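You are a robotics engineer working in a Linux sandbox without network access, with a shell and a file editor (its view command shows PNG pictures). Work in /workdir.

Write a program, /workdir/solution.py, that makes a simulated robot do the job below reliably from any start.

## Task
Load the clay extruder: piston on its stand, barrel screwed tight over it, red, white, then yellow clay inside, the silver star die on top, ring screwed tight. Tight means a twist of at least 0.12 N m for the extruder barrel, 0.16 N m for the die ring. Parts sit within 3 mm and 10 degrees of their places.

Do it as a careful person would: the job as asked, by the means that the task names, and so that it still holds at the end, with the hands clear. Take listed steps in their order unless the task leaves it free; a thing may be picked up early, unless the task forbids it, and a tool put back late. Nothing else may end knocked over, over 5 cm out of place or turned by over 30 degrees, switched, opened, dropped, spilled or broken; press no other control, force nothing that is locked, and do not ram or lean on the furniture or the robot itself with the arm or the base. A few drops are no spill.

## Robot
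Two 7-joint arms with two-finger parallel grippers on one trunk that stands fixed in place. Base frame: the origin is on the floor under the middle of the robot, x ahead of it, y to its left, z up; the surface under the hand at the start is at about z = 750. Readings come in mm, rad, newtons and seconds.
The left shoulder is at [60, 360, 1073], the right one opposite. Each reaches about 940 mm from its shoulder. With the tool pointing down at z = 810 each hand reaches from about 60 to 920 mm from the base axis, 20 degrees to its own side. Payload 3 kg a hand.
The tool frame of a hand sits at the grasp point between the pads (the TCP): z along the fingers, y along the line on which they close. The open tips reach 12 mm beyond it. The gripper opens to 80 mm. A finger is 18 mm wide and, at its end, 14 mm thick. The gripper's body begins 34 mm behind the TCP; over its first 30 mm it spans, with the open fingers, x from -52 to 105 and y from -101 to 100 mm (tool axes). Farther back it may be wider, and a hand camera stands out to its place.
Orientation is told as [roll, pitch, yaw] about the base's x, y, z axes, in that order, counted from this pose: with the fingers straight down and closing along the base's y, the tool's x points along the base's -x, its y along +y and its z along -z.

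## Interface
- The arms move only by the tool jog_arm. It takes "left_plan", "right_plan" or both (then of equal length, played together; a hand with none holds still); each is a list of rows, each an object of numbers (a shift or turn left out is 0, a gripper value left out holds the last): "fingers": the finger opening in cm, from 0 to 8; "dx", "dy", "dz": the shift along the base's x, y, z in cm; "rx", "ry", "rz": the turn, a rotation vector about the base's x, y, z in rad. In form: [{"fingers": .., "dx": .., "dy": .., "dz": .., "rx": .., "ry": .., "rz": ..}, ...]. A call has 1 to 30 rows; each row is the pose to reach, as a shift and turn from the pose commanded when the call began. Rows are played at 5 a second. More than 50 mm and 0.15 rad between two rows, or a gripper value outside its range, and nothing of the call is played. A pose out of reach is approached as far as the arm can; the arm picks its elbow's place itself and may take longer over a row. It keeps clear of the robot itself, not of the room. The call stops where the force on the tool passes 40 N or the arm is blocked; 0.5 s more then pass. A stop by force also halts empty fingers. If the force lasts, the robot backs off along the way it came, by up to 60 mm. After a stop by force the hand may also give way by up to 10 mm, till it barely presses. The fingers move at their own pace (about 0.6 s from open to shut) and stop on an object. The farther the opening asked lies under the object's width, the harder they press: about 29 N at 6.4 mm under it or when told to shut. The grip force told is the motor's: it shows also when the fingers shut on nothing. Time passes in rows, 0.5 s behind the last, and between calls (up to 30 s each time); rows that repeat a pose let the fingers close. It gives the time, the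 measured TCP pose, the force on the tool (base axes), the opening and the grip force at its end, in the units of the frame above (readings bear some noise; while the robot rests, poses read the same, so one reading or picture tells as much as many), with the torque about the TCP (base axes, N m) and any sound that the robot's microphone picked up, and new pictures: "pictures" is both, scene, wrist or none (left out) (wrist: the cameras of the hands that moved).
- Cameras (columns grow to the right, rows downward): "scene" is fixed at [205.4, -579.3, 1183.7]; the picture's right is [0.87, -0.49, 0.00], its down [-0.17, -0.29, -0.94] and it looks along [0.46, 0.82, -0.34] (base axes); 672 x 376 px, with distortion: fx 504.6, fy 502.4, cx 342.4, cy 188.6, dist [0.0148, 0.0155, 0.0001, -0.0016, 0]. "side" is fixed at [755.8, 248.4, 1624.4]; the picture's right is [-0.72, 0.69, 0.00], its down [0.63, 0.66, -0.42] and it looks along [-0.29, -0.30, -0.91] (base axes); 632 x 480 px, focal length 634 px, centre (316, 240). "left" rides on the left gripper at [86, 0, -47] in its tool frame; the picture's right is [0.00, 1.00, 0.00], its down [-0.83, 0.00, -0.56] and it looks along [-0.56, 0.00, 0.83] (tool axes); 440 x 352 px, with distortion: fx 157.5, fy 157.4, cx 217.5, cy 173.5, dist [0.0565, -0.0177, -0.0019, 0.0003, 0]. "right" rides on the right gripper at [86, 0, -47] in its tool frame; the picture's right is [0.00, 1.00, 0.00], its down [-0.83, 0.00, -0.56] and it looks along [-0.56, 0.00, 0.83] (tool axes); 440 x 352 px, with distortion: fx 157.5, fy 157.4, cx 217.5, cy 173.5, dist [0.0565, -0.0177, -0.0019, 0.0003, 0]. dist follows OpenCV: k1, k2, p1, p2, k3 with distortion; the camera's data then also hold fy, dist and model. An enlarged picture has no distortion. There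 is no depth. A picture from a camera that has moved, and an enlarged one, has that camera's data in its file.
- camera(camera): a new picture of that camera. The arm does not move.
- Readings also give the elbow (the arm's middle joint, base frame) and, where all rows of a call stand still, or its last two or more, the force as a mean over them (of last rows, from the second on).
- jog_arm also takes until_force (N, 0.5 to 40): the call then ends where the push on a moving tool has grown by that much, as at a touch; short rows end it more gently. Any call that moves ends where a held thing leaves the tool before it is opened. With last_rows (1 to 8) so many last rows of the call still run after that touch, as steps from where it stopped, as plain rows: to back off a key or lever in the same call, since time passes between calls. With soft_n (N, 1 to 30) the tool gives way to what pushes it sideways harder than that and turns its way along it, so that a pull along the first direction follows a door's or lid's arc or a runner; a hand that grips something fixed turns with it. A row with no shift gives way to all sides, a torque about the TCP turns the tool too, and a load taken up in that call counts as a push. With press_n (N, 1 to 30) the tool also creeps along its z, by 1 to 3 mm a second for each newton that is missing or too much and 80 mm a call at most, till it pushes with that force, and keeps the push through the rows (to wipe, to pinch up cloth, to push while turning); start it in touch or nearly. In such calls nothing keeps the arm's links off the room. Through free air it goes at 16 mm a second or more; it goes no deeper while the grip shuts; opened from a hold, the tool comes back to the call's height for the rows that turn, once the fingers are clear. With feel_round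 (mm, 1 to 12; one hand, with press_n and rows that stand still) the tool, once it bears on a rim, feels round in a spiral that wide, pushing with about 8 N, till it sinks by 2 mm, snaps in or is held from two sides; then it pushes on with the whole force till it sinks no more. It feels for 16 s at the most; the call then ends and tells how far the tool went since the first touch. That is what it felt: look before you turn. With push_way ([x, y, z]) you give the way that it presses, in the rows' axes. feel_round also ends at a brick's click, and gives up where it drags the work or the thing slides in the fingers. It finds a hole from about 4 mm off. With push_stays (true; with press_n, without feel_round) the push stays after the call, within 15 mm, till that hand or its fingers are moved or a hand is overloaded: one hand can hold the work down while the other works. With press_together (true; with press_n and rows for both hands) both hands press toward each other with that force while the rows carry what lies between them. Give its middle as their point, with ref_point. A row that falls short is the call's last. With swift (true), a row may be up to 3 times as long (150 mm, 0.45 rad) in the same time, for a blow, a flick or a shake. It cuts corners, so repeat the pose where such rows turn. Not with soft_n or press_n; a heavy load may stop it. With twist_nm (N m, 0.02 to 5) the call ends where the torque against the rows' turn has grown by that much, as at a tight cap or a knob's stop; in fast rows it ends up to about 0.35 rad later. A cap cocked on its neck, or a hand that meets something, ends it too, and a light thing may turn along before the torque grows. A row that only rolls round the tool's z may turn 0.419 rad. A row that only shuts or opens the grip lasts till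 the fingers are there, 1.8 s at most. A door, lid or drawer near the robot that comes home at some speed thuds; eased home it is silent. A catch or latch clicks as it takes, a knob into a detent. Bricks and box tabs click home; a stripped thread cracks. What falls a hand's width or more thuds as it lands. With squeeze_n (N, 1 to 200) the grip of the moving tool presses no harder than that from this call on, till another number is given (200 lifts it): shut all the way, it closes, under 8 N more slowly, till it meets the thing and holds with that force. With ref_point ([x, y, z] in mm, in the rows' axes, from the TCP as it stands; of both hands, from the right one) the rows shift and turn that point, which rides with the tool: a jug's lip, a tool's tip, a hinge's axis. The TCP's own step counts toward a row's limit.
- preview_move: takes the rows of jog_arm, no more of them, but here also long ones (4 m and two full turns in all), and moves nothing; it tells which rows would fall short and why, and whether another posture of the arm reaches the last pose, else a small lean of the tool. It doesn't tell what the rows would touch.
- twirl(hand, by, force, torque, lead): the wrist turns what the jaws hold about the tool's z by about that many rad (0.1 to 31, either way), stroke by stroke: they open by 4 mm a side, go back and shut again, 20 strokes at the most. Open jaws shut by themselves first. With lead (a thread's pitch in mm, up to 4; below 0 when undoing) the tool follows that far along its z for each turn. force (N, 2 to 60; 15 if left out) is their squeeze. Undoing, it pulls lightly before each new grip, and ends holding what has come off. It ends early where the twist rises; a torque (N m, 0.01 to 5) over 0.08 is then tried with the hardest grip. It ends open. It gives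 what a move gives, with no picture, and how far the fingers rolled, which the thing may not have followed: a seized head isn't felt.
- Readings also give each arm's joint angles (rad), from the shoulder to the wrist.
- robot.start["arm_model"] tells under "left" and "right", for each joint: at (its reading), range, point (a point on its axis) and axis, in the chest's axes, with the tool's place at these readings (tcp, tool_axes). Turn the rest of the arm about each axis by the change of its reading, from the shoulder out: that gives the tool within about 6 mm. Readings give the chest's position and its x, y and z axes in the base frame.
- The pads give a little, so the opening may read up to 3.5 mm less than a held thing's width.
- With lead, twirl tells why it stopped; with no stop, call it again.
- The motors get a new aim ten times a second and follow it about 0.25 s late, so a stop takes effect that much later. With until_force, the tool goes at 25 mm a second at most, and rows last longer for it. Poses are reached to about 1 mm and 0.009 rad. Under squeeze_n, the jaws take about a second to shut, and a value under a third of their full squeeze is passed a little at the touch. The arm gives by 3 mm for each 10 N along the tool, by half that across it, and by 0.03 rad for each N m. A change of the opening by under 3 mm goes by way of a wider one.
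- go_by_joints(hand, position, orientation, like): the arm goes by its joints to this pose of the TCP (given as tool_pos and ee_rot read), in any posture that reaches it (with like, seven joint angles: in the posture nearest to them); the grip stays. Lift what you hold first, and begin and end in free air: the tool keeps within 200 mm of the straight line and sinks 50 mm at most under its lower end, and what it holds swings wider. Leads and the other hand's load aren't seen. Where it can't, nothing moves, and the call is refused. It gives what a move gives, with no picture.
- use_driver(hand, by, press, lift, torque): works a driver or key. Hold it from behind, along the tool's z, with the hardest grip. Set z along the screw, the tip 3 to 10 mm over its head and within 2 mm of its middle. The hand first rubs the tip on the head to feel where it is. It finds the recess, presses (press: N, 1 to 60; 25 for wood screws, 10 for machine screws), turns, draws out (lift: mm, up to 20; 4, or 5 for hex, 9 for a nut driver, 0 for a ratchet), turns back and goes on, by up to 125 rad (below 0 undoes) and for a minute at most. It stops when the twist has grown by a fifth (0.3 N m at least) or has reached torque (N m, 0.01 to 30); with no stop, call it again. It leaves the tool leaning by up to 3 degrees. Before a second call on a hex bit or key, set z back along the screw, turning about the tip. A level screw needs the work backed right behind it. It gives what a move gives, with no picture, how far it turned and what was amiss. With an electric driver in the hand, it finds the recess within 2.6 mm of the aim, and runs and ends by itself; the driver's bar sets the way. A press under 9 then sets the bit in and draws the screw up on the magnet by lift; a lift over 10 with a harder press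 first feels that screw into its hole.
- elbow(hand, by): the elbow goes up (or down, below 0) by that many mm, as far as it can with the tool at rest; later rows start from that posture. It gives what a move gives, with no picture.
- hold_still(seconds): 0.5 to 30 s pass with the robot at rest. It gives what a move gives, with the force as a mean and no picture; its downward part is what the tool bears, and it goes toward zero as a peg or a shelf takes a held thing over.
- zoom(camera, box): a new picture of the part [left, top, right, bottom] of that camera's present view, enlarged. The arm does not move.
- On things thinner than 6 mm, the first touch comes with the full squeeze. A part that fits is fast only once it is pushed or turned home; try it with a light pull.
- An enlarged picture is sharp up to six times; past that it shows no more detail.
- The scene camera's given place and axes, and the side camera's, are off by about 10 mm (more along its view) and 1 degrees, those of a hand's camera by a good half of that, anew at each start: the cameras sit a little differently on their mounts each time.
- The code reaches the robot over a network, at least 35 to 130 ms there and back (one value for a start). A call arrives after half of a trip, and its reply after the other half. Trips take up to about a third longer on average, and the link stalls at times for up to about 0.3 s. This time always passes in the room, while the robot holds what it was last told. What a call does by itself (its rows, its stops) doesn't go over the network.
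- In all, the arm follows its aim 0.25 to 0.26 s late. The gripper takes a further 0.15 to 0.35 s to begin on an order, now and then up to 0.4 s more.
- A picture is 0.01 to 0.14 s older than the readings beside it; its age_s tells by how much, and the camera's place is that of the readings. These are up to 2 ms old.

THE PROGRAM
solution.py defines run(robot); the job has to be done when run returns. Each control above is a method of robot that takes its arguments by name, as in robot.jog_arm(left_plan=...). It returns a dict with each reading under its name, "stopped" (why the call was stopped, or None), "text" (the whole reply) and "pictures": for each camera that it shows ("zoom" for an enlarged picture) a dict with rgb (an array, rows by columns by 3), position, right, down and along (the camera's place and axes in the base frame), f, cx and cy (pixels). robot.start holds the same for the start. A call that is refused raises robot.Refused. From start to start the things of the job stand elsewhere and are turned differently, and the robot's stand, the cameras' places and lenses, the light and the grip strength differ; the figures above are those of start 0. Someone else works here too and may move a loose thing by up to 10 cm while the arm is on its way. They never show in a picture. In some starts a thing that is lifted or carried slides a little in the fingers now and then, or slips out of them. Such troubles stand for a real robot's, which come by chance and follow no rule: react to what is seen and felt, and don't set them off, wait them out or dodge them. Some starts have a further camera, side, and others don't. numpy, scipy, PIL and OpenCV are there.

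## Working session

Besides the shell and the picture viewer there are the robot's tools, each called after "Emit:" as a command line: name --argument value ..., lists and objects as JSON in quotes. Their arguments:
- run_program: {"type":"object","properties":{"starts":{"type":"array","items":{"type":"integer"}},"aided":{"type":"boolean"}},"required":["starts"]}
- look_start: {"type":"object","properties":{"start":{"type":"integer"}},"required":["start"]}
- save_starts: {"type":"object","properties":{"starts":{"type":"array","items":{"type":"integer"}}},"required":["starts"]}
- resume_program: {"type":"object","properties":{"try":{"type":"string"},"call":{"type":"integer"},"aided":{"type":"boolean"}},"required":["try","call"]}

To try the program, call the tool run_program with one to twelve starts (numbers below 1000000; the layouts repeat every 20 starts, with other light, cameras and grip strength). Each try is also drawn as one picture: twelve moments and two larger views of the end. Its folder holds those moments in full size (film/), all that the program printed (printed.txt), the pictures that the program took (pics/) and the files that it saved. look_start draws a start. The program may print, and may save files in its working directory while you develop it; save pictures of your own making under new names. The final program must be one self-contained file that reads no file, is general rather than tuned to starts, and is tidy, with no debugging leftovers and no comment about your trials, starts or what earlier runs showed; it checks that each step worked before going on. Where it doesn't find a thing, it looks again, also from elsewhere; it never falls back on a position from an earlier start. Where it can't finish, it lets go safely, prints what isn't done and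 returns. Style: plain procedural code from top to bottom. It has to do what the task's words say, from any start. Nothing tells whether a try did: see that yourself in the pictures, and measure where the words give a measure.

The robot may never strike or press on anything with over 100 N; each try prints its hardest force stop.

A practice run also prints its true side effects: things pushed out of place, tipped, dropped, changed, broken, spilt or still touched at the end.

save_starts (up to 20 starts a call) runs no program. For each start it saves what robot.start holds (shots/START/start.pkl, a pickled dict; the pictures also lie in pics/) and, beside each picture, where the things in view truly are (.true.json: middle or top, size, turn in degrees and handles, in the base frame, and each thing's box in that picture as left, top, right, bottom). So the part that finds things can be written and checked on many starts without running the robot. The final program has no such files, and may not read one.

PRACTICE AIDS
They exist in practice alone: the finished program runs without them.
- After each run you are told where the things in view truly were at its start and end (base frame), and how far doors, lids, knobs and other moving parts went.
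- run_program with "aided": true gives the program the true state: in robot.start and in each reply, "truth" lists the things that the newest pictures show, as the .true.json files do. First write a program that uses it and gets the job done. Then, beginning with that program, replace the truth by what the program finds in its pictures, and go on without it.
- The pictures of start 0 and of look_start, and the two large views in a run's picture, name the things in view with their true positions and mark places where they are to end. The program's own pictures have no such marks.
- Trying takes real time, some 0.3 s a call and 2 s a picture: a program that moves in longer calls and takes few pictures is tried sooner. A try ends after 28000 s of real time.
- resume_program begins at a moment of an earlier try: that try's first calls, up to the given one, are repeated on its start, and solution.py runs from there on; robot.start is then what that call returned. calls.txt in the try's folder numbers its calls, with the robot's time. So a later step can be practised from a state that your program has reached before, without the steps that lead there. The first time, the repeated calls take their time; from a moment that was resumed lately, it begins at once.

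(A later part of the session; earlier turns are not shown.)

View /workdir/runs/020_start7/film.png

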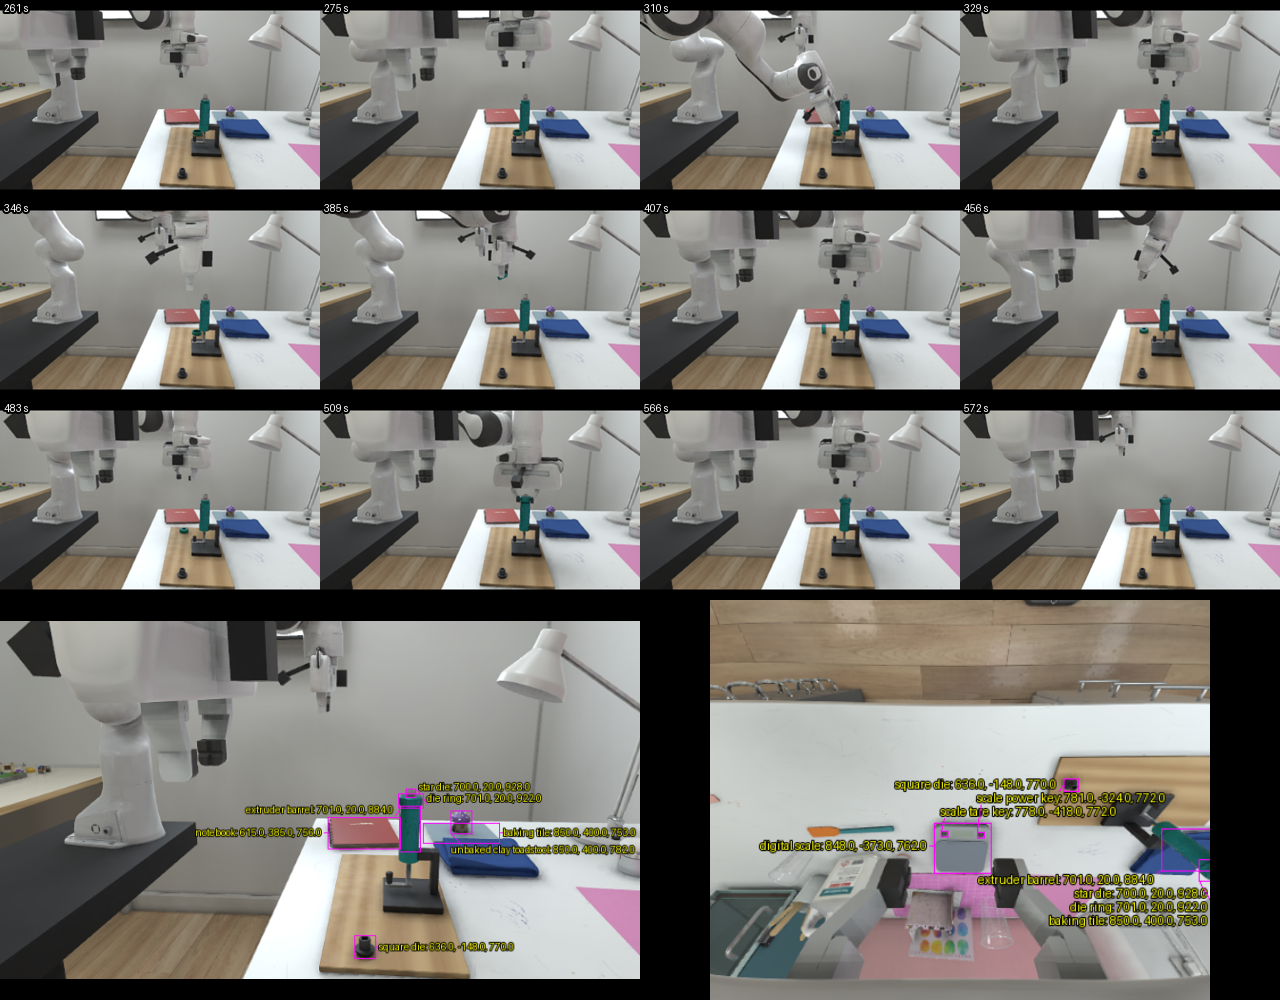

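```bash
cd /workdir; ls; ls dev dev/src; cat dev/build.sh; wc -l dev/src/*.py
```

```text
__pycache__
dev
pics
runs
shots
solution.py
start0
view
dev:
base.py
build.sh
corr0.pkl
corr_avg.pkl
corr_camrot.pkl
corr_tcp.pkl
debug.py
ed.py
fit0.py
lg.sh
resume.py
sheet.py
src
src_v1
t1.py
t10.py
t11.py
t12.py
t13.py
t2.py
t3.py
t4.py
t5.py
t6.py
t7.py
t8.py
t9.py
tl.py
x.py

dev/src:
a_head.py
b_move.py
c_fit.py
d_find.py
e_work.py
#!/bin/bash
cd /workdir/dev
if [ "$1" = clean ]; then cat src/*.py > ../solution.py; else cat src/*.py debug.py $1 > ../solution.py; fi
python3 -m py_compile ../solution.py && wc -l ../solution.py
   62 dev/src/a_head.py
  160 dev/src/b_move.py
  174 dev/src/c_fit.py
  248 dev/src/d_find.py
  480 dev/src/e_work.py
 1124 total
```

```bash
cd /workdir; cat dev/src/a_head.py dev/src/b_move.py
```

```text
"""Load the clay extruder: piston, barrel, red, white and yellow clay, star die, ring.

Lengths are in mm and angles in rad. Every part is a body of revolution, so its pose is
(foot, axes): the middle of its underside and a rotation whose third column is its axis.
"""
import cv2
import numpy as np
from scipy.optimize import linear_sum_assignment
from scipy.spatial.transform import Rotation as Rot

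SIDES = {'left': 1, 'right': -1}
UP = np.array([0.0, 0.0, 1.0])
UPRIGHT = np.eye(3)
ON_SIDE, ON_HEAD = np.pi / 2, np.pi
TOOL_DOWN = np.diag([-1.0, 1.0, -1.0])
CAMERA_AT = np.array([86.0, 0.0, -47.0])
CAMERA_AXES = np.array([[0, -0.8274, -0.5616], [1, 0, 0], [0, -0.5616, 0.8274]])
TABLE_HEIGHT = 750.0
BOARD_THICKNESS = 9.0
COLLAR_HEIGHT = 85.0

# rims: (radius, height) of the circular edges; walls: (radius, from, to) of the cylinders;
# paint: (radius, height, colour) of circles on the surface; tilts: how it can lie once it has fallen;
# grip, waist: where along its axis it is taken when upright, and when fallen; girth: width at the grip;
# rest, seat: height of its foot over the stand's collar when it is let go, and when it is home;
# slack: how much higher than rest it may be let go; twist: the torque in N m that counts as tight.
STAND = dict(rims=[(16.5, 0), (16.5, -18.5), (11, 0), (11, 7)],
             walls=[(16.5, -18.5, 0), (11, 0, 7.2), (3, 8, 16)],
             paint=[(14, 0, 'teal'), (7, 8, 'grey')], height=16, grip=0)
SLUG = dict(rims=[(10.35, 15.2), (10.4, 1.1)], walls=[(10.42, 1.1, 15.2)], height=16, tilts=[ON_SIDE],
            grip=19, waist=8, girth=21, squeeze=15, rest=73.3, slack=2.5)
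PARTS = {
    'piston': dict(rims=[(10.03, 14), (10.83, 13.2), (10.85, 8.8), (10.95, 6.5), (10.9, 1)],
                   walls=[(10.8, 1, 13.2)], height=14, tilts=[ON_SIDE, ON_HEAD],
                   paint=[(6, 14, 'yellow'), (10.85, 7.6, 'dark'), (8, 0, 'yellow')],
                   grip=14.5, waist=7, girth=21.8, squeeze=200, rest=8, seat=8, slack=1.5),
    'barrel': dict(rims=[(11.33, 79), (13.1, 79), (15.05, 69), (15, 0)],
                   walls=[(15, 0, 69), (13.7, 69, 78.5)], height=79, tilts=[ON_SIDE, ON_HEAD],
                   paint=[(12.3, 79, 'teal'), (15, 60, 'teal'), (15, 20, 'teal')],
                   grip=58, waist=55, girth=30, squeeze=200, rest=5, seat=0, slack=2.5, turning_grip=60, twist=0.12),
    'red clay': dict(SLUG, paint=[(6, 16, 'red'), (10.4, 9, 'red')], hue=(0.6, 0), seat=22),
    'white clay': dict(SLUG, paint=[(1, 16, 'white'), (6, 16, 'white'), (10.4, 9, 'grey')], hue=(0, 0), seat=38),
    'yellow clay': dict(SLUG, paint=[(6, 16, 'yellow'), (10.4, 9, 'yellow')], hue=(0.15, 0.7), seat=54),
    'star die': dict(rims=[(7.03, 22), (7.48, 8), (13.2, 8), (13.1, 5.9), (11, 0)],
                     walls=[(7.48, 8, 21.6), (13.15, 5.9, 8), (11, 0, 5.9)], height=22, tilts=[1.22, 1.96, ON_HEAD],
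                     paint=[(10.5, 8, 'grey'), (6.2, 22, 'grey'), (9.5, 0, 'grey')],
                     grip=22, waist=7, girth=15, squeeze=200, rest=73, seat=73, slack=1.5),
    'ring': dict(rims=[(8.52, 14), (15.5, 14), (17.5, 11.3), (17.75, 0.3), (13.9, 0)],
                 walls=[(17.7, 0.3, 11.3), (15.5, 11.3, 14)], height=14, tilts=[ON_SIDE, ON_HEAD],
                 paint=[(10.5, 14, 'teal'), (14.5, 14, 'teal'), (17.7, 6, 'teal'), (16, 0, 'teal')],
                 grip=14.5, waist=7, girth=35.4, squeeze=200, rest=76.3, seat=71, slack=1.5, turning_grip=11, twist=0.16),
}
THINGS = {**PARTS, 'square die': dict(PARTS['star die'], paint=[(10.5, 8, 'black'), (6.2, 22, 'black')])}

state = {}      # the robot and its newest readings
aims = {}       # per hand: the pose it was last told to take
mounts = {}     # per hand: place and axes of its camera in the tool frame
world = {}      # the stand, the loose things around it and the parts already fitted


class Setback(Exception):
    """A step didn't go as it should."""


# ---------------------------------------------------------------- moving

def call(name, **arguments):
    try:
        reply = getattr(state['robot'], name)(**arguments)
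    except state['robot'].Refused as refusal:
        raise Setback(f'{name} was refused: {refusal}')
    state['now'].update(reply)
    return reply


def attitude(pose):
    """A hand's turn: its yaw about the vertical, then its lean as a rotation vector."""
    return Rot.from_euler('z', pose['yaw']) * Rot.from_rotvec(pose['lean'])


def measured(hand):
    """The TCP and the tool's axes as they read."""
    turn = Rot.from_euler('xyz', state['now'][hand + '_ee_rot'])
    return np.array(state['now'][hand + '_tool_pos']), turn.as_matrix() @ TOOL_DOWN


def from_shoulder(hand, point):
    """Level distance and bearing of a point from the hand's shoulder."""
    x, y = point[:2] - np.array(state['arms'][hand]['point'][0][:2])
    return np.hypot(x, y), np.arctan2(y, x)


def wrist_sign(hand):
    return np.sign(state['wrist_sign'][hand])


def yaw_range(hand, point):
    """The yaws that the wrist can take over a point, with a margin."""
    low, high = np.sort(wrist_sign(hand) * np.array(state['arms'][hand]['range'][6]))
    return from_shoulder(hand, point)[1] + np.array([low + 0.35, high - 0.35])


def strain(hand, pose):
    """How awkward a pose is for the arm: stretched far out, or with the hand in line with the forearm."""
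    pointing = attitude(pose).apply(-UP)
    stretch, bearing = from_shoulder(hand, pose['pos'] - 250 * pointing)
    forearm = Rot.from_euler('yz', [-0.8, bearing]).apply(-UP)
    return max(stretch - 775, 0) / 10 + 3 * max(0.6 - np.arccos(forearm @ pointing), 0)


def aim_as_measured(hand):
    tcp = measured(hand)[0]
    roll, pitch, yaw = state['now'][hand + '_ee_rot']
    wound = from_shoulder(hand, tcp)[1] + wrist_sign(hand) * state['now'][hand + '_joint angles'][6]
    yaw += 2 * np.pi * round((wound - yaw) / (2 * np.pi))
    aims[hand] = dict(pos=tcp, yaw=yaw, lean=Rot.from_euler('xy', [roll, pitch]).as_rotvec())


def play(hand, poses, fingers, options):
    """Send one call's rows. Returns why it was cut short, or None."""
    start, rows = aims[hand], []
    for pose in poses:
        turn = (attitude(pose) * attitude(start).inv()).as_rotvec()
        values = [*(pose['pos'] - start['pos']) / 10, *turn]
        rows.append(dict(zip(('dx', 'dy', 'dz', 'rx', 'ry', 'rz'), map(float, values))))
    if fingers is not None:
        rows[0]['fingers'] = float(fingers) / 10
    stopped = call('jog_arm', **{hand + '_plan': rows}, **options)['stopped']
    miss = measured(hand)[0] - poses[-1]['pos']
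    travelled = np.linalg.norm(poses[-1]['pos'] - start['pos']) > 12
    if stopped or 'press_n' in options or travelled and np.linalg.norm(miss) > 3:
        aim_as_measured(hand)
        if not stopped:
            # A pressing hand is aimed below where it stands.
            aims[hand]['pos'] += 0.5 * options.get('press_n', 0) * measured(hand)[1][:, 2]
    else:
        # Each arrival is a little off by chance, so the readings correct the aim only in part.
        aims[hand] = dict(poses[-1], pos=poses[-1]['pos'] + 0.3 * travelled * miss)
    if not stopped and travelled and np.linalg.norm(miss) > 8:
        return 'the arm fell short'
    return stopped


def attempt(hand, *goals, fingers=None, step=45.0, roll=0.4, rest=1, **options):
    """Go through the goals, each a dict of pos, yaw or lean. Returns why it stopped, or None."""
    last, poses = aims[hand], []
    for number, goal in enumerate(goals, 1):
        only_rolls = set(goal) == {'yaw'} and np.linalg.norm(last['lean']) < 0.02
        goal = {**last, **goal}
        length = np.linalg.norm(goal['pos'] - last['pos'])
        angle = abs(goal['yaw'] - last['yaw']) + np.linalg.norm(goal['lean'] - last['lean'])
        count = int(np.ceil(max(length / step, angle / (roll if only_rolls else 0.14), 1)))
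        shares = np.arange(1.0, count + 1) / count
        if number == len(goals) and not options and (length > 8 * count or angle > 0.08 * count):
            shares = np.append(shares[:-1], 1 - np.array([0.35, 0.1, 0]) / count)
        poses += [{key: last[key] + (goal[key] - last[key]) * share for key in last} for share in shares]
        last = goal
    poses += [last] * rest
    for first in range(0, len(poses), 30):
        stopped = play(hand, poses[first:first + 30], fingers, options)
        if stopped:
            return stopped
    return None


def move(hand, *goals, **options):
    """Like attempt, for moves that nothing should stop."""
    stopped = attempt(hand, *goals, **options)
    if stopped:
        raise Setback(stopped)


def at_height(point, height):
    return np.array([point[0], point[1], height])


def safe_height():
    """A TCP height at which the fingers and what they hold pass over everything."""
    hang = max(PARTS[world['held']]['grip'], 25) if world['held'] else 12
    return world['stand'][2] + assembly()['height'] + hang + 25


def travel(hand, pos, yaw, lean=np.zeros(3), fingers=None):
    """Go up, across and down to a pose; a steep lean is given up for the way across."""
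    here = aims[hand]['pos']
    height = max(safe_height(), min(here[2], pos[2]))
    goals = [dict(pos=at_height(here, height))] if here[2] < height else []
    across = dict(pos=at_height(pos, max(height, pos[2])), yaw=yaw)
    if max(np.linalg.norm(lean), np.linalg.norm(aims[hand]['lean'])) > 0.3:
        goals += [dict(lean=np.zeros(3)), across, dict(lean=lean)]
    else:
        goals += [dict(across, lean=lean)]
    move(hand, *goals, dict(pos=pos), fingers=fingers)


def elbow_has_strayed(hand):
    return abs(state['now'][hand + '_joint angles'][2]) > 0.55


def park(hand):
    """Take the hand to its own side, with the arm in the posture that it began in."""
    spot = np.array([530.0, 390.0 * SIDES[hand], TABLE_HEIGHT + 300])
    if np.linalg.norm(aims[hand]['pos'] - spot) > 10:
        travel(hand, spot, 0.0)
    if elbow_has_strayed(hand):
        call('go_by_joints', hand=hand, position=spot.tolist(), orientation=[0.0, 0.0, 0.0],
             like=list(state['robot'].start[hand + '_joint angles']))
        aim_as_measured(hand)


def make_room(hand):
    """Take the other hand out of this one's way."""
    park('right' if hand == 'left' else 'left')


def nearer_hand(point):
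    return min(SIDES, key=lambda hand: from_shoulder(hand, point)[0])


def working_yaw(hand):
    """The yaw at the stand that has the camera on the hand's own side."""
    return from_shoulder(hand, world['stand'])[1] - 1.75 * SIDES[hand]
```

```bash
cd /workdir; cat dev/src/c_fit.py dev/src/d_find.py
```

```text
# ---------------------------------------------------------------- pictures and outlines

def make_view(hand, picture, tcp, tool):
    """A hand camera's picture with its colour gradients and the pose it was taken from."""
    smooth = cv2.GaussianBlur(np.log(picture['rgb'].astype(np.float32) + 20), (0, 0), 1.0)
    return dict(hand=hand, tcp=tcp, tool=tool, smooth=smooth, f=picture['f'],
                centre=np.array([picture['cx'], picture['cy']]),
                slopes=[cv2.Sobel(smooth, cv2.CV_32F, *order) / 8 for order in ((1, 0), (0, 1))])


def camera_of(view):
    at, axes = mounts[view['hand']]
    return view['tcp'] + view['tool'] @ at, view['tool'] @ axes


def project(view, points):
    eye, axes = camera_of(view)
    rays = (points - eye) @ axes
    return view['centre'] + view['f'] * rays[..., :2] / np.maximum(rays[..., 2:], 1)


def in_picture(view, pixels):
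    height, width = view['smooth'].shape[:2]
    return np.all((pixels > 2) & (pixels < [width - 3, height - 3]), axis=-1)


def sample(image, pixels):
    """The image's values at a two-dimensional array of pixel positions."""
    return cv2.remap(image, pixels.astype(np.float32), None, cv2.INTER_LINEAR)


def circle(radius, height, count):
    angles = np.linspace(0, 2 * np.pi, count, endpoint=False)
    return np.column_stack([radius * np.cos(angles), radius * np.sin(angles), np.full(count, height)])


def on_axis(pose, height):
    return pose[0] + pose[1][:, 2] * height


def tilt_of(pose):
    return np.arccos(np.clip(pose[1][2, 2], -1, 1))


def lowest_point(shape, pose):
    """The height of a shape's lowest point."""
    edges = [*shape['rims'], (0, 0), (0, shape['height'])]
    return min(on_axis(pose, height)[2] - radius * np.sin(tilt_of(pose)) for radius, height in edges)


def resting(shape, spot, tilt, heading):
    """The pose of a thing that rests with its middle over the spot, tilted toward the heading."""
    axes = Rot.from_euler('yz', [tilt, heading]).as_matrix()
    foot = spot - axes[:, 2] * shape['height'] / 2
    return foot + UP * (spot[2] - lowest_point(shape, (foot, axes))), axes


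def fallen_postures(shape):
    """The tilts and headings that a thing can have when it isn't upright."""
    return [(tilt, heading) for tilt in shape['tilts']
            for heading in np.radians(np.arange(0, 360, 360 if tilt == ON_HEAD else 30))]


def unhidden(points, eye, bodies):
    """Which points the eye sees past the bodies, each given as (shape, pose)."""
    seen = np.ones(len(points), bool)
    for shape, (foot, axes) in bodies:
        start, ray = (points - foot) @ axes, (eye - points) @ axes + 1e-9
        nearest = -np.sum(start[:, :2] * ray[:, :2], 1) / np.sum(ray[:, :2] ** 2, 1)
        for radius, low, high in shape['walls']:
            ends = (np.array([[low + 0.15], [high - 0.15]]) - start[:, 2]) / ray[:, 2]
            first, last = np.maximum(ends.min(0), 0), np.minimum(ends.max(0), 1)
            passing = start[:, :2] + np.clip(nearest, first, last)[:, None] * ray[:, :2]
            seen &= (last <= first) | (np.hypot(*passing.T) > radius - 0.4)
    return seen


def outline(view, shape, pose, others=()):
    """The visible edge points of a shape, their pixels and the edge normals in the picture."""
    foot, axes = pose
    eye = camera_of(view)[0]
    points = [circle(radius, height, int(5 * radius)) for radius, height in shape['rims']]
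    tangents = [np.cross(UP, rim) / np.hypot(*rim[0, :2]) for rim in points]
    x, y, _ = (eye - foot) @ axes
    for radius, low, high in shape['walls']:
        if np.hypot(x, y) > 1.3 * radius and high - low > 4:
            heights = np.linspace(low + 1, high - 1, int(0.7 * (high - low)))
            for angle in np.arctan2(y, x) + np.array([1, -1]) * np.arccos(radius / np.hypot(x, y)):
                points.append(radius * np.array([np.cos(angle), np.sin(angle), 0]) + np.outer(heights, UP))
                tangents.append(np.tile(UP, (len(heights), 1)))
    points, tangents = foot + np.vstack(points) @ axes.T, np.vstack(tangents) @ axes.T
    pixels = project(view, points)
    along = project(view, points + 0.1 * tangents) - pixels
    normals = along[:, ::-1] * [1, -1] / (np.linalg.norm(along, axis=1)[:, None] + 1e-9)
    seen = in_picture(view, pixels) & unhidden(points, eye, [(shape, pose), *others])
    return points[seen], pixels[seen], normals[seen]


def slopes_at(view, pixels, normals):
    """Gradient strength across and along the outline, at several pixels for each of its points."""
    right, down = (sample(slope, pixels) for slope in view['slopes'])
    a, b = normals[:, None, :1], normals[:, None, 1:]
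    return np.linalg.norm(right * a + down * b, axis=-1), np.linalg.norm(down * a - right * b, axis=-1)


def best_shift(view, pixels, normals, reach):
    """The shift, by up to reach pixels, that lays the outline best on the picture's edges."""
    steps = np.linspace(-reach, reach, 2 * int(min(reach / 1.3, 30)) + 3)
    shifts = np.stack(np.meshgrid(steps, steps), -1).reshape(-1, 2)
    across, along = slopes_at(view, pixels[::2, None] + shifts, normals[::2])
    support = (across ** 2 - along ** 2) / (across ** 2 + along ** 2 + 0.05 ** 2)
    return shifts[support.mean(0).argmax()]


def nearest_edges(view, pixels, normals, reach):
    """For each outline point, how many pixels off the nearest strong edge lies, and its weight."""
    steps = np.arange(-2 * reach - 1, 2 * reach + 1.1, 0.5)
    across, along = slopes_at(view, pixels[:, None] + steps[:, None] * normals[:, None], normals)
    before, middle, after = across[:, :-4], across[:, 2:-2], across[:, 4:]
    peaks = (middle >= across[:, 1:-3]) & (middle > across[:, 3:-1]) & (middle > 1.5 * along[:, 2:-2])
    merit = peaks * middle * np.exp(-0.5 * (steps[2:-2] / reach) ** 2)
    best = np.arange(len(pixels)), merit.argmax(1)
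    bend = np.minimum(before[best] - 2 * middle[best] + after[best], -1e-6)
    misses = steps[2:-2][best[1]] + np.clip(0.5 * (before[best] - after[best]) / bend, -0.5, 0.5)
    return misses, np.tanh(merit[best] / 0.04)


def fit(views, shape, pose, spread, search, others=(), calibrate=False):
    """Move a shape until its outline lies on the edges in the views.

    spread tells how far the pose may be off (sideways, in height, in tilt), search how far to
    look for it. With calibrate, the camera's mount is adjusted too. Returns the pose and the
    share of the outline that is borne out by edges.
    """
    foot, axes = np.array(pose[0], float), pose[1]
    free = [3, 3, 3, 0.03, 0.03, 0.03] if calibrate else [1e-6] * 6
    stiffness = np.maximum([spread[0], spread[0], spread[1], spread[2], spread[2], *free], 1e-6) ** -2.0
    moved = np.zeros(11)
    for turn, reach in enumerate((3, 3, 3, 2, 1.5, 1.5)):
        pivot = foot + axes[:, 2] * min(shape['grip'], shape['height'])
        rows, misses, weights = [], [], []
        for view in views:
            points, pixels, normals = outline(view, shape, (foot, axes), others)
            if len(points) < 20:
                continue
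            eye, camera = camera_of(view)
            rays = (points - eye) @ camera
            shift = np.zeros(2)
            if turn < 1 + calibrate:
                shift = best_shift(view, pixels, normals, search * view['f'] / rays[:, 2].mean())
            miss, weight = nearest_edges(view, pixels + shift, normals, reach)
            pull = np.column_stack([normals, -np.sum(normals * rays[:, :2], 1) / rays[:, 2]])
            pull *= view['f'] / rays[:, 2:]
            push = pull @ camera.T
            rows.append(np.hstack([push, np.cross(points - pivot, push) @ axes[:, :2], -pull, np.cross(pull, rays)]))
            misses.append(miss + normals @ shift)
            weights.append(weight)
        if not rows:
            return pose, 0.0
        rows, misses, weights = np.vstack(rows), np.concatenate(misses), np.concatenate(weights)
        step = np.zeros(11)
        for scale in (100 if turn < 1 + calibrate else 3, 2, 1, 0.7):
            trust = weights / (1 + ((misses - rows @ step) / scale) ** 2) / 4
            step = np.linalg.solve(rows.T * trust @ rows + np.diag(stiffness),
                                   rows.T * trust @ misses - stiffness * moved)
        moved += step
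        tilt = Rot.from_rotvec(axes[:, :2] @ step[3:5]).as_matrix()
        foot, axes = pivot + step[:3] + tilt @ (foot - pivot), tilt @ axes
        if calibrate:
            at, camera = mounts[views[0]['hand']]
            mounts[views[0]['hand']] = at + camera @ step[5:8], camera @ Rot.from_rotvec(step[8:]).as_matrix()
    return (foot, axes), float(np.mean(weights * (np.abs(misses - rows @ step) < 1.5)))


# ---------------------------------------------------------------- finding things

def look(hand, point=None, size=None):
    """An enlarged picture, about size mm high, round the point; without one, the whole view."""
    lens, (tcp, tool), (at, axes) = state['lenses'][hand], measured(hand), mounts[hand]
    limits = np.array(lens['rgb'].shape[1::-1])
    middle, half = limits / 2, limits / 2
    if point is not None:
        ray = (point - tcp - tool @ at) @ tool @ axes
        middle = np.array([lens['cx'], lens['cy']]) + lens['f'] * ray[:2] / ray[2]
        share = size * lens['f'] * np.linalg.norm(ray) / ray[2] ** 2 / limits[1]
        half = limits / 2 * np.clip(share, 1 / 6, 1)
        middle = np.clip(middle, half, limits - half)
    box = [int(value) for value in (*(middle - half), *(middle + half))]
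    return make_view(hand, call('zoom', camera=hand, box=box)['pictures']['zoom'], tcp, tool)


def ramp(values, low, high):
    return np.clip((values - low) / (high - low), 0, 1)


def colour_map(view, colour):
    """How well each pixel has the colour, from 0 to 1. The board's wood sets the brightness."""
    if 'colours' not in view:
        red, green, blue = cv2.split(view['smooth'])
        warm, yellow = red - green, green - blue
        wood = (np.abs(warm - 0.16) < 0.09) & (np.abs(yellow - 0.27) < 0.09)
        light = green - np.median(green[wood] if wood.mean() > 0.03 else green)
        plain = ramp(np.maximum(np.abs(warm), np.abs(yellow)), 0.2, 0.13)
        view['colours'] = dict(
            teal=ramp(warm, -0.1, -0.4) * ramp(yellow, -0.35, -0.15),
            red=ramp(warm, 0.35, 0.6) * ramp(yellow, -0.25, -0.12),
            yellow=ramp(yellow, 0.45, 0.7), dark=ramp(light, -0.15, -0.55),
            white=plain * ramp(light, 0.05, 0.25), grey=plain * ramp(light, -0.55, -0.35),
            black=plain * ramp(light, -0.3, -0.45))
    return view['colours'][colour]


def colour_match(view, shape, pose, others=()):
    """How well the picture has the shape's colours where the pose puts them."""
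    matches = []
    for radius, height, colour in shape['paint']:
        points = pose[0] + circle(radius, height, 24) @ pose[1].T
        pixels = project(view, points)
        facing = unhidden(points, camera_of(view)[0], [(shape, pose)])
        seen = facing & in_picture(view, pixels) & unhidden(points, camera_of(view)[0], others)
        if facing.any():
            values = sample(colour_map(view, colour), pixels[None])[0] * seen
            matches.append(np.percentile(values[facing], 60))
    return float(np.mean(matches))


def recognise(views, shape, pose, search, others=(), height_spread=0):
    """Fit a resting thing near a pose. Returns how sure that is, from 0 to 1, and where it is."""
    pose, share = fit(views, shape, pose, (search, height_spread, 0.2 * np.sin(tilt_of(pose))), search, others)
    return share * np.mean([colour_match(view, shape, pose, others) for view in views]), pose


def examine(views, shape, spot, others=()):
    """Like recognise, for a thing that may rest in any posture at about this spot."""
    results = [recognise(views, shape, resting(shape, spot, *posture), 10, others, 5)
               for posture in [(0, 0), *fallen_postures(shape)]]
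    return max(results, key=lambda result: result[0])


def table_grid(centre, height, reach):
    """Points 2 mm apart on a level plane."""
    xs, ys = (np.arange(-span, span + 1, 2.0) for span in reach)
    return np.stack(np.meshgrid(centre[0] + xs, centre[1] + ys, [height]), -1)[:, :, 0]


def seen_on(view, image, grid, blur):
    """The image as it lies on the grid's plane, blurred by so many mm."""
    return cv2.GaussianBlur(sample(image, project(view, grid)), (0, 0), blur / 2)


def peaks(response, grid, count, least):
    tops = (response == cv2.dilate(response, np.ones((11, 11)))) & (response > least)
    return grid[tops][np.argsort(-response[tops])[:count]]


def edge_directions(view):
    """The products of the picture's gradients, levelled so that faint edges count too."""
    if 'directions' not in view:
        right, down = view['slopes']
        products = np.dstack([(right * right).sum(2), (right * down).sum(2), (down * down).sum(2)])
        view['directions'] = products / (products[..., :1] + products[..., 2:] + 0.06 ** 2)
    return view['directions']


def likely_poses(view, shape, posture, count):
    """Where on the board the picture shows the shape's colour with edges all round."""
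    grid = table_grid(world['stand'], board_height(), (230, 340))
    foot, axes = resting(shape, np.zeros(3), *posture)
    levels = [grid + on_axis((foot, axes), shape['height'] * share) for share in (0.4, 0.7, 1)]
    fill = np.mean([seen_on(view, colour_map(view, shape['paint'][0][2]), level, 6) for level in levels], 0)
    xx, xy, yy = cv2.split(seen_on(view, edge_directions(view), levels[-1], 9))
    return [(spot + foot, axes) for spot in peaks(fill * np.sqrt(np.abs(xx * yy - xy ** 2)), grid, count, 0.008)]


def board_height():
    return world['stand'][2] - COLLAR_HEIGHT


def assembly():
    """The stand with the parts fitted so far, as one shape with its foot at the collar's top."""
    whole = dict(STAND)
    for part in (PARTS[name] for name in world['fitted']):
        seat = part['seat']
        whole['rims'] = whole['rims'] + [(radius, seat + z) for radius, z in part['rims']]
        whole['walls'] = whole['walls'] + [(radius, seat + low, seat + high) for radius, low, high in part['walls']]
        whole['height'] = max(whole['height'], seat + part['height'])
    return whole


def stand_body():
    return assembly(), (world['stand'], UPRIGHT)


def sight(views, name, postures, count):
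    """All that looks like the named thing in one of the postures: (score, name, view's number, pose)."""
    found = []
    for number, view in enumerate(views):
        for start in (pose for posture in postures for pose in likely_poses(view, THINGS[name], posture, count)):
            score, pose = recognise([view], THINGS[name], start, 9, [stand_body()])
            found += [(score, name, number, pose)] * bool(score > 0.2)
    return found


def identify(views, names):
    """Tell which of the named things rests where. Returns the poses of those that are found."""
    sightings = []
    for name in names:
        found = sight(views, name, [(0, 0)], 5)
        if name in PARTS and not any(score > 0.6 for score, *_ in found):
            found += sight(views, name, fallen_postures(PARTS[name]), 2)
        sightings += found
    places, scores, poses = [], {}, {}
    for score, name, number, pose in sorted(sightings, key=lambda sighting: -sighting[0]):
        middle = on_axis(pose, THINGS[name]['height'] / 2)[:2]
        near = [index for index, place in enumerate(places) if np.linalg.norm(place - middle) < 14]
        if not near:
            places.append(middle)
        key = names.index(name), near[0] if near else len(places) - 1
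        scores.setdefault(key, {}).setdefault(number, score)
        poses.setdefault(key, pose)
    table = np.zeros((len(names), len(places)))
    for key, by_view in scores.items():
        table[key] = sum(score ** 4 for score in by_view.values())
    return {names[row]: poses[row, column] for row, column in zip(*linear_sum_assignment(-table))
            if table[row, column] > 0.4 ** 4}


def plate_turn(views):
    """The bearing of the stand's column from its axis, by the outline of the black foot plate."""
    def frame(margin):
        corners = np.array([[-40, -55], [50, -55], [50, 55], [-40, 55]])
        corners = corners + margin * np.sign(corners)
        edge = np.vstack([np.linspace(corners[side - 1], corners[side], 20) for side in range(4)])
        return np.column_stack([edge, np.full(len(edge), 8 - COLLAR_HEIGHT)])
    turns = np.radians(np.arange(-180, 180, 2))
    rotations = Rot.from_euler('z', turns).as_matrix().transpose(0, 2, 1)
    merit = sum(sign * sample(colour_map(view, 'black'), project(view, world['stand'] + frame(margin) @ rotations))
                for view in views for margin, sign in ((-4, 1), (4, -1)))
    return turns[merit.mean(1).argmax()]


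def pose_for_view(hand, point, offset, turn, pitch=0.0):
    """Go where the point lies at the offset in the tool frame, turned from the arm's bearing."""
    pose = dict(yaw=from_shoulder(hand, point)[1] + turn * SIDES[hand], lean=np.array([0, pitch, 0]))
    return point - attitude(pose).apply(TOOL_DOWN @ offset), pose['yaw'], pose['lean']


def find_stand():
    """Find the teal collar over the black plate, from where the hands are and then from elsewhere."""
    for spot in (None, (600, 150), (450, 300), (700, 350)):
        for hand, side in SIDES.items():
            if spot:
                make_room(hand)
                travel(hand, np.array([spot[0], spot[1] * side, TABLE_HEIGHT + 300]), 0.0)
            view = look(hand)
            grid = table_grid((650, 0), world['stand'][2], (400, 600))
            response = seen_on(view, colour_map(view, 'teal'), grid - UP * 8, 10)
            response *= seen_on(view, colour_map(view, 'black'), grid - UP * (COLLAR_HEIGHT - 10), 25) ** 2
            for place in peaks(response, grid, 2, 0.03):
                if confirm_stand(place):
                    return
    raise Setback('the stand is not to be seen')


def confirm_stand(place):
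    """Look from nearby whether the stand is at about this place, and note where exactly."""
    hand = nearer_hand(place)
    make_room(hand)
    top = place + UP * assembly()['height']
    travel(hand, *pose_for_view(hand, top, (60, 0, 100), -1.75))
    view = look(hand, top - UP * 15, 130)
    pose, share = fit([view], assembly(), (place, UPRIGHT), (30, 2, 0), 35)
    if share < 0.45 or colour_match(view, STAND, pose) < 0.4:
        return False
    world['stand'] = at_height(pose[0], place[2])
    return True


def calibrate(hand, height_spread):
    """Find how the camera sits on the hand, and the collar's place, from views all round the collar."""
    make_room(hand)
    for _ in range(3):
        views = []
        for offset, turn, pitch in (((86, 0, 75), -1.75, 0), ((0, 0, 45), -1.75, 0), ((0, 70, 60), 0, 0),
                                    ((0, -60, 70), 0, -0.4), ((0, 0, 45), 1.3, 0)):
            pos, yaw, lean = pose_for_view(hand, world['stand'], offset, turn, pitch)
            (move(hand, dict(pos=pos, yaw=yaw, lean=lean)) if views else travel(hand, pos, yaw, lean))
            views.append(look(hand, world['stand'], 75))
        mounts[hand] = CAMERA_AT, CAMERA_AXES
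        pose, share = fit(views, STAND, (world['stand'], UPRIGHT), (10, height_spread, 0), 14, calibrate=True)
        if share > 0.55 and all(fit([view], STAND, pose, (0, 0, 0), 0)[1] > 0.4 for view in views):
            world['stand'] = pose[0]
            return
        mounts[hand] = CAMERA_AT, CAMERA_AXES
        find_stand()
    raise Setback('the views of the stand do not agree')


def survey_views(hand, shift=(0, 0)):
    """Two pictures of the board from the hand's side of the stand."""
    side, middle = SIDES[hand], at_height(world['stand'], board_height())
    make_room(hand)
    travel(hand, middle + [shift[0] - 50, (shift[1] + 125) * side, 235], 0.0)
    return [look(hand, middle + [-25, across * side, 0], 280) for across in (150, -30)]


def survey(wanted):
    """Map the loose things, looking again from elsewhere while the wanted one is missing."""
    names = [name for name in THINGS if name not in world['fitted']]
    views = []
    for shift in ((0, 0), (-70, 90), (50, -70)):
        for hand in sorted(SIDES, key=lambda hand: abs(aims[hand]['pos'][1])):
            views += survey_views(hand, shift)
        world['loose'] = identify(views, names)
        world['turn'] = plate_turn(views)
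        if wanted in world['loose']:
            spots = [world['stand']] + [pose[0] for pose in world['loose'].values()]
            world.setdefault('area', (np.min(spots, 0)[:2], np.max(spots, 0)[:2]))
            return
    raise Setback(f'the {wanted} is not to be seen')
```

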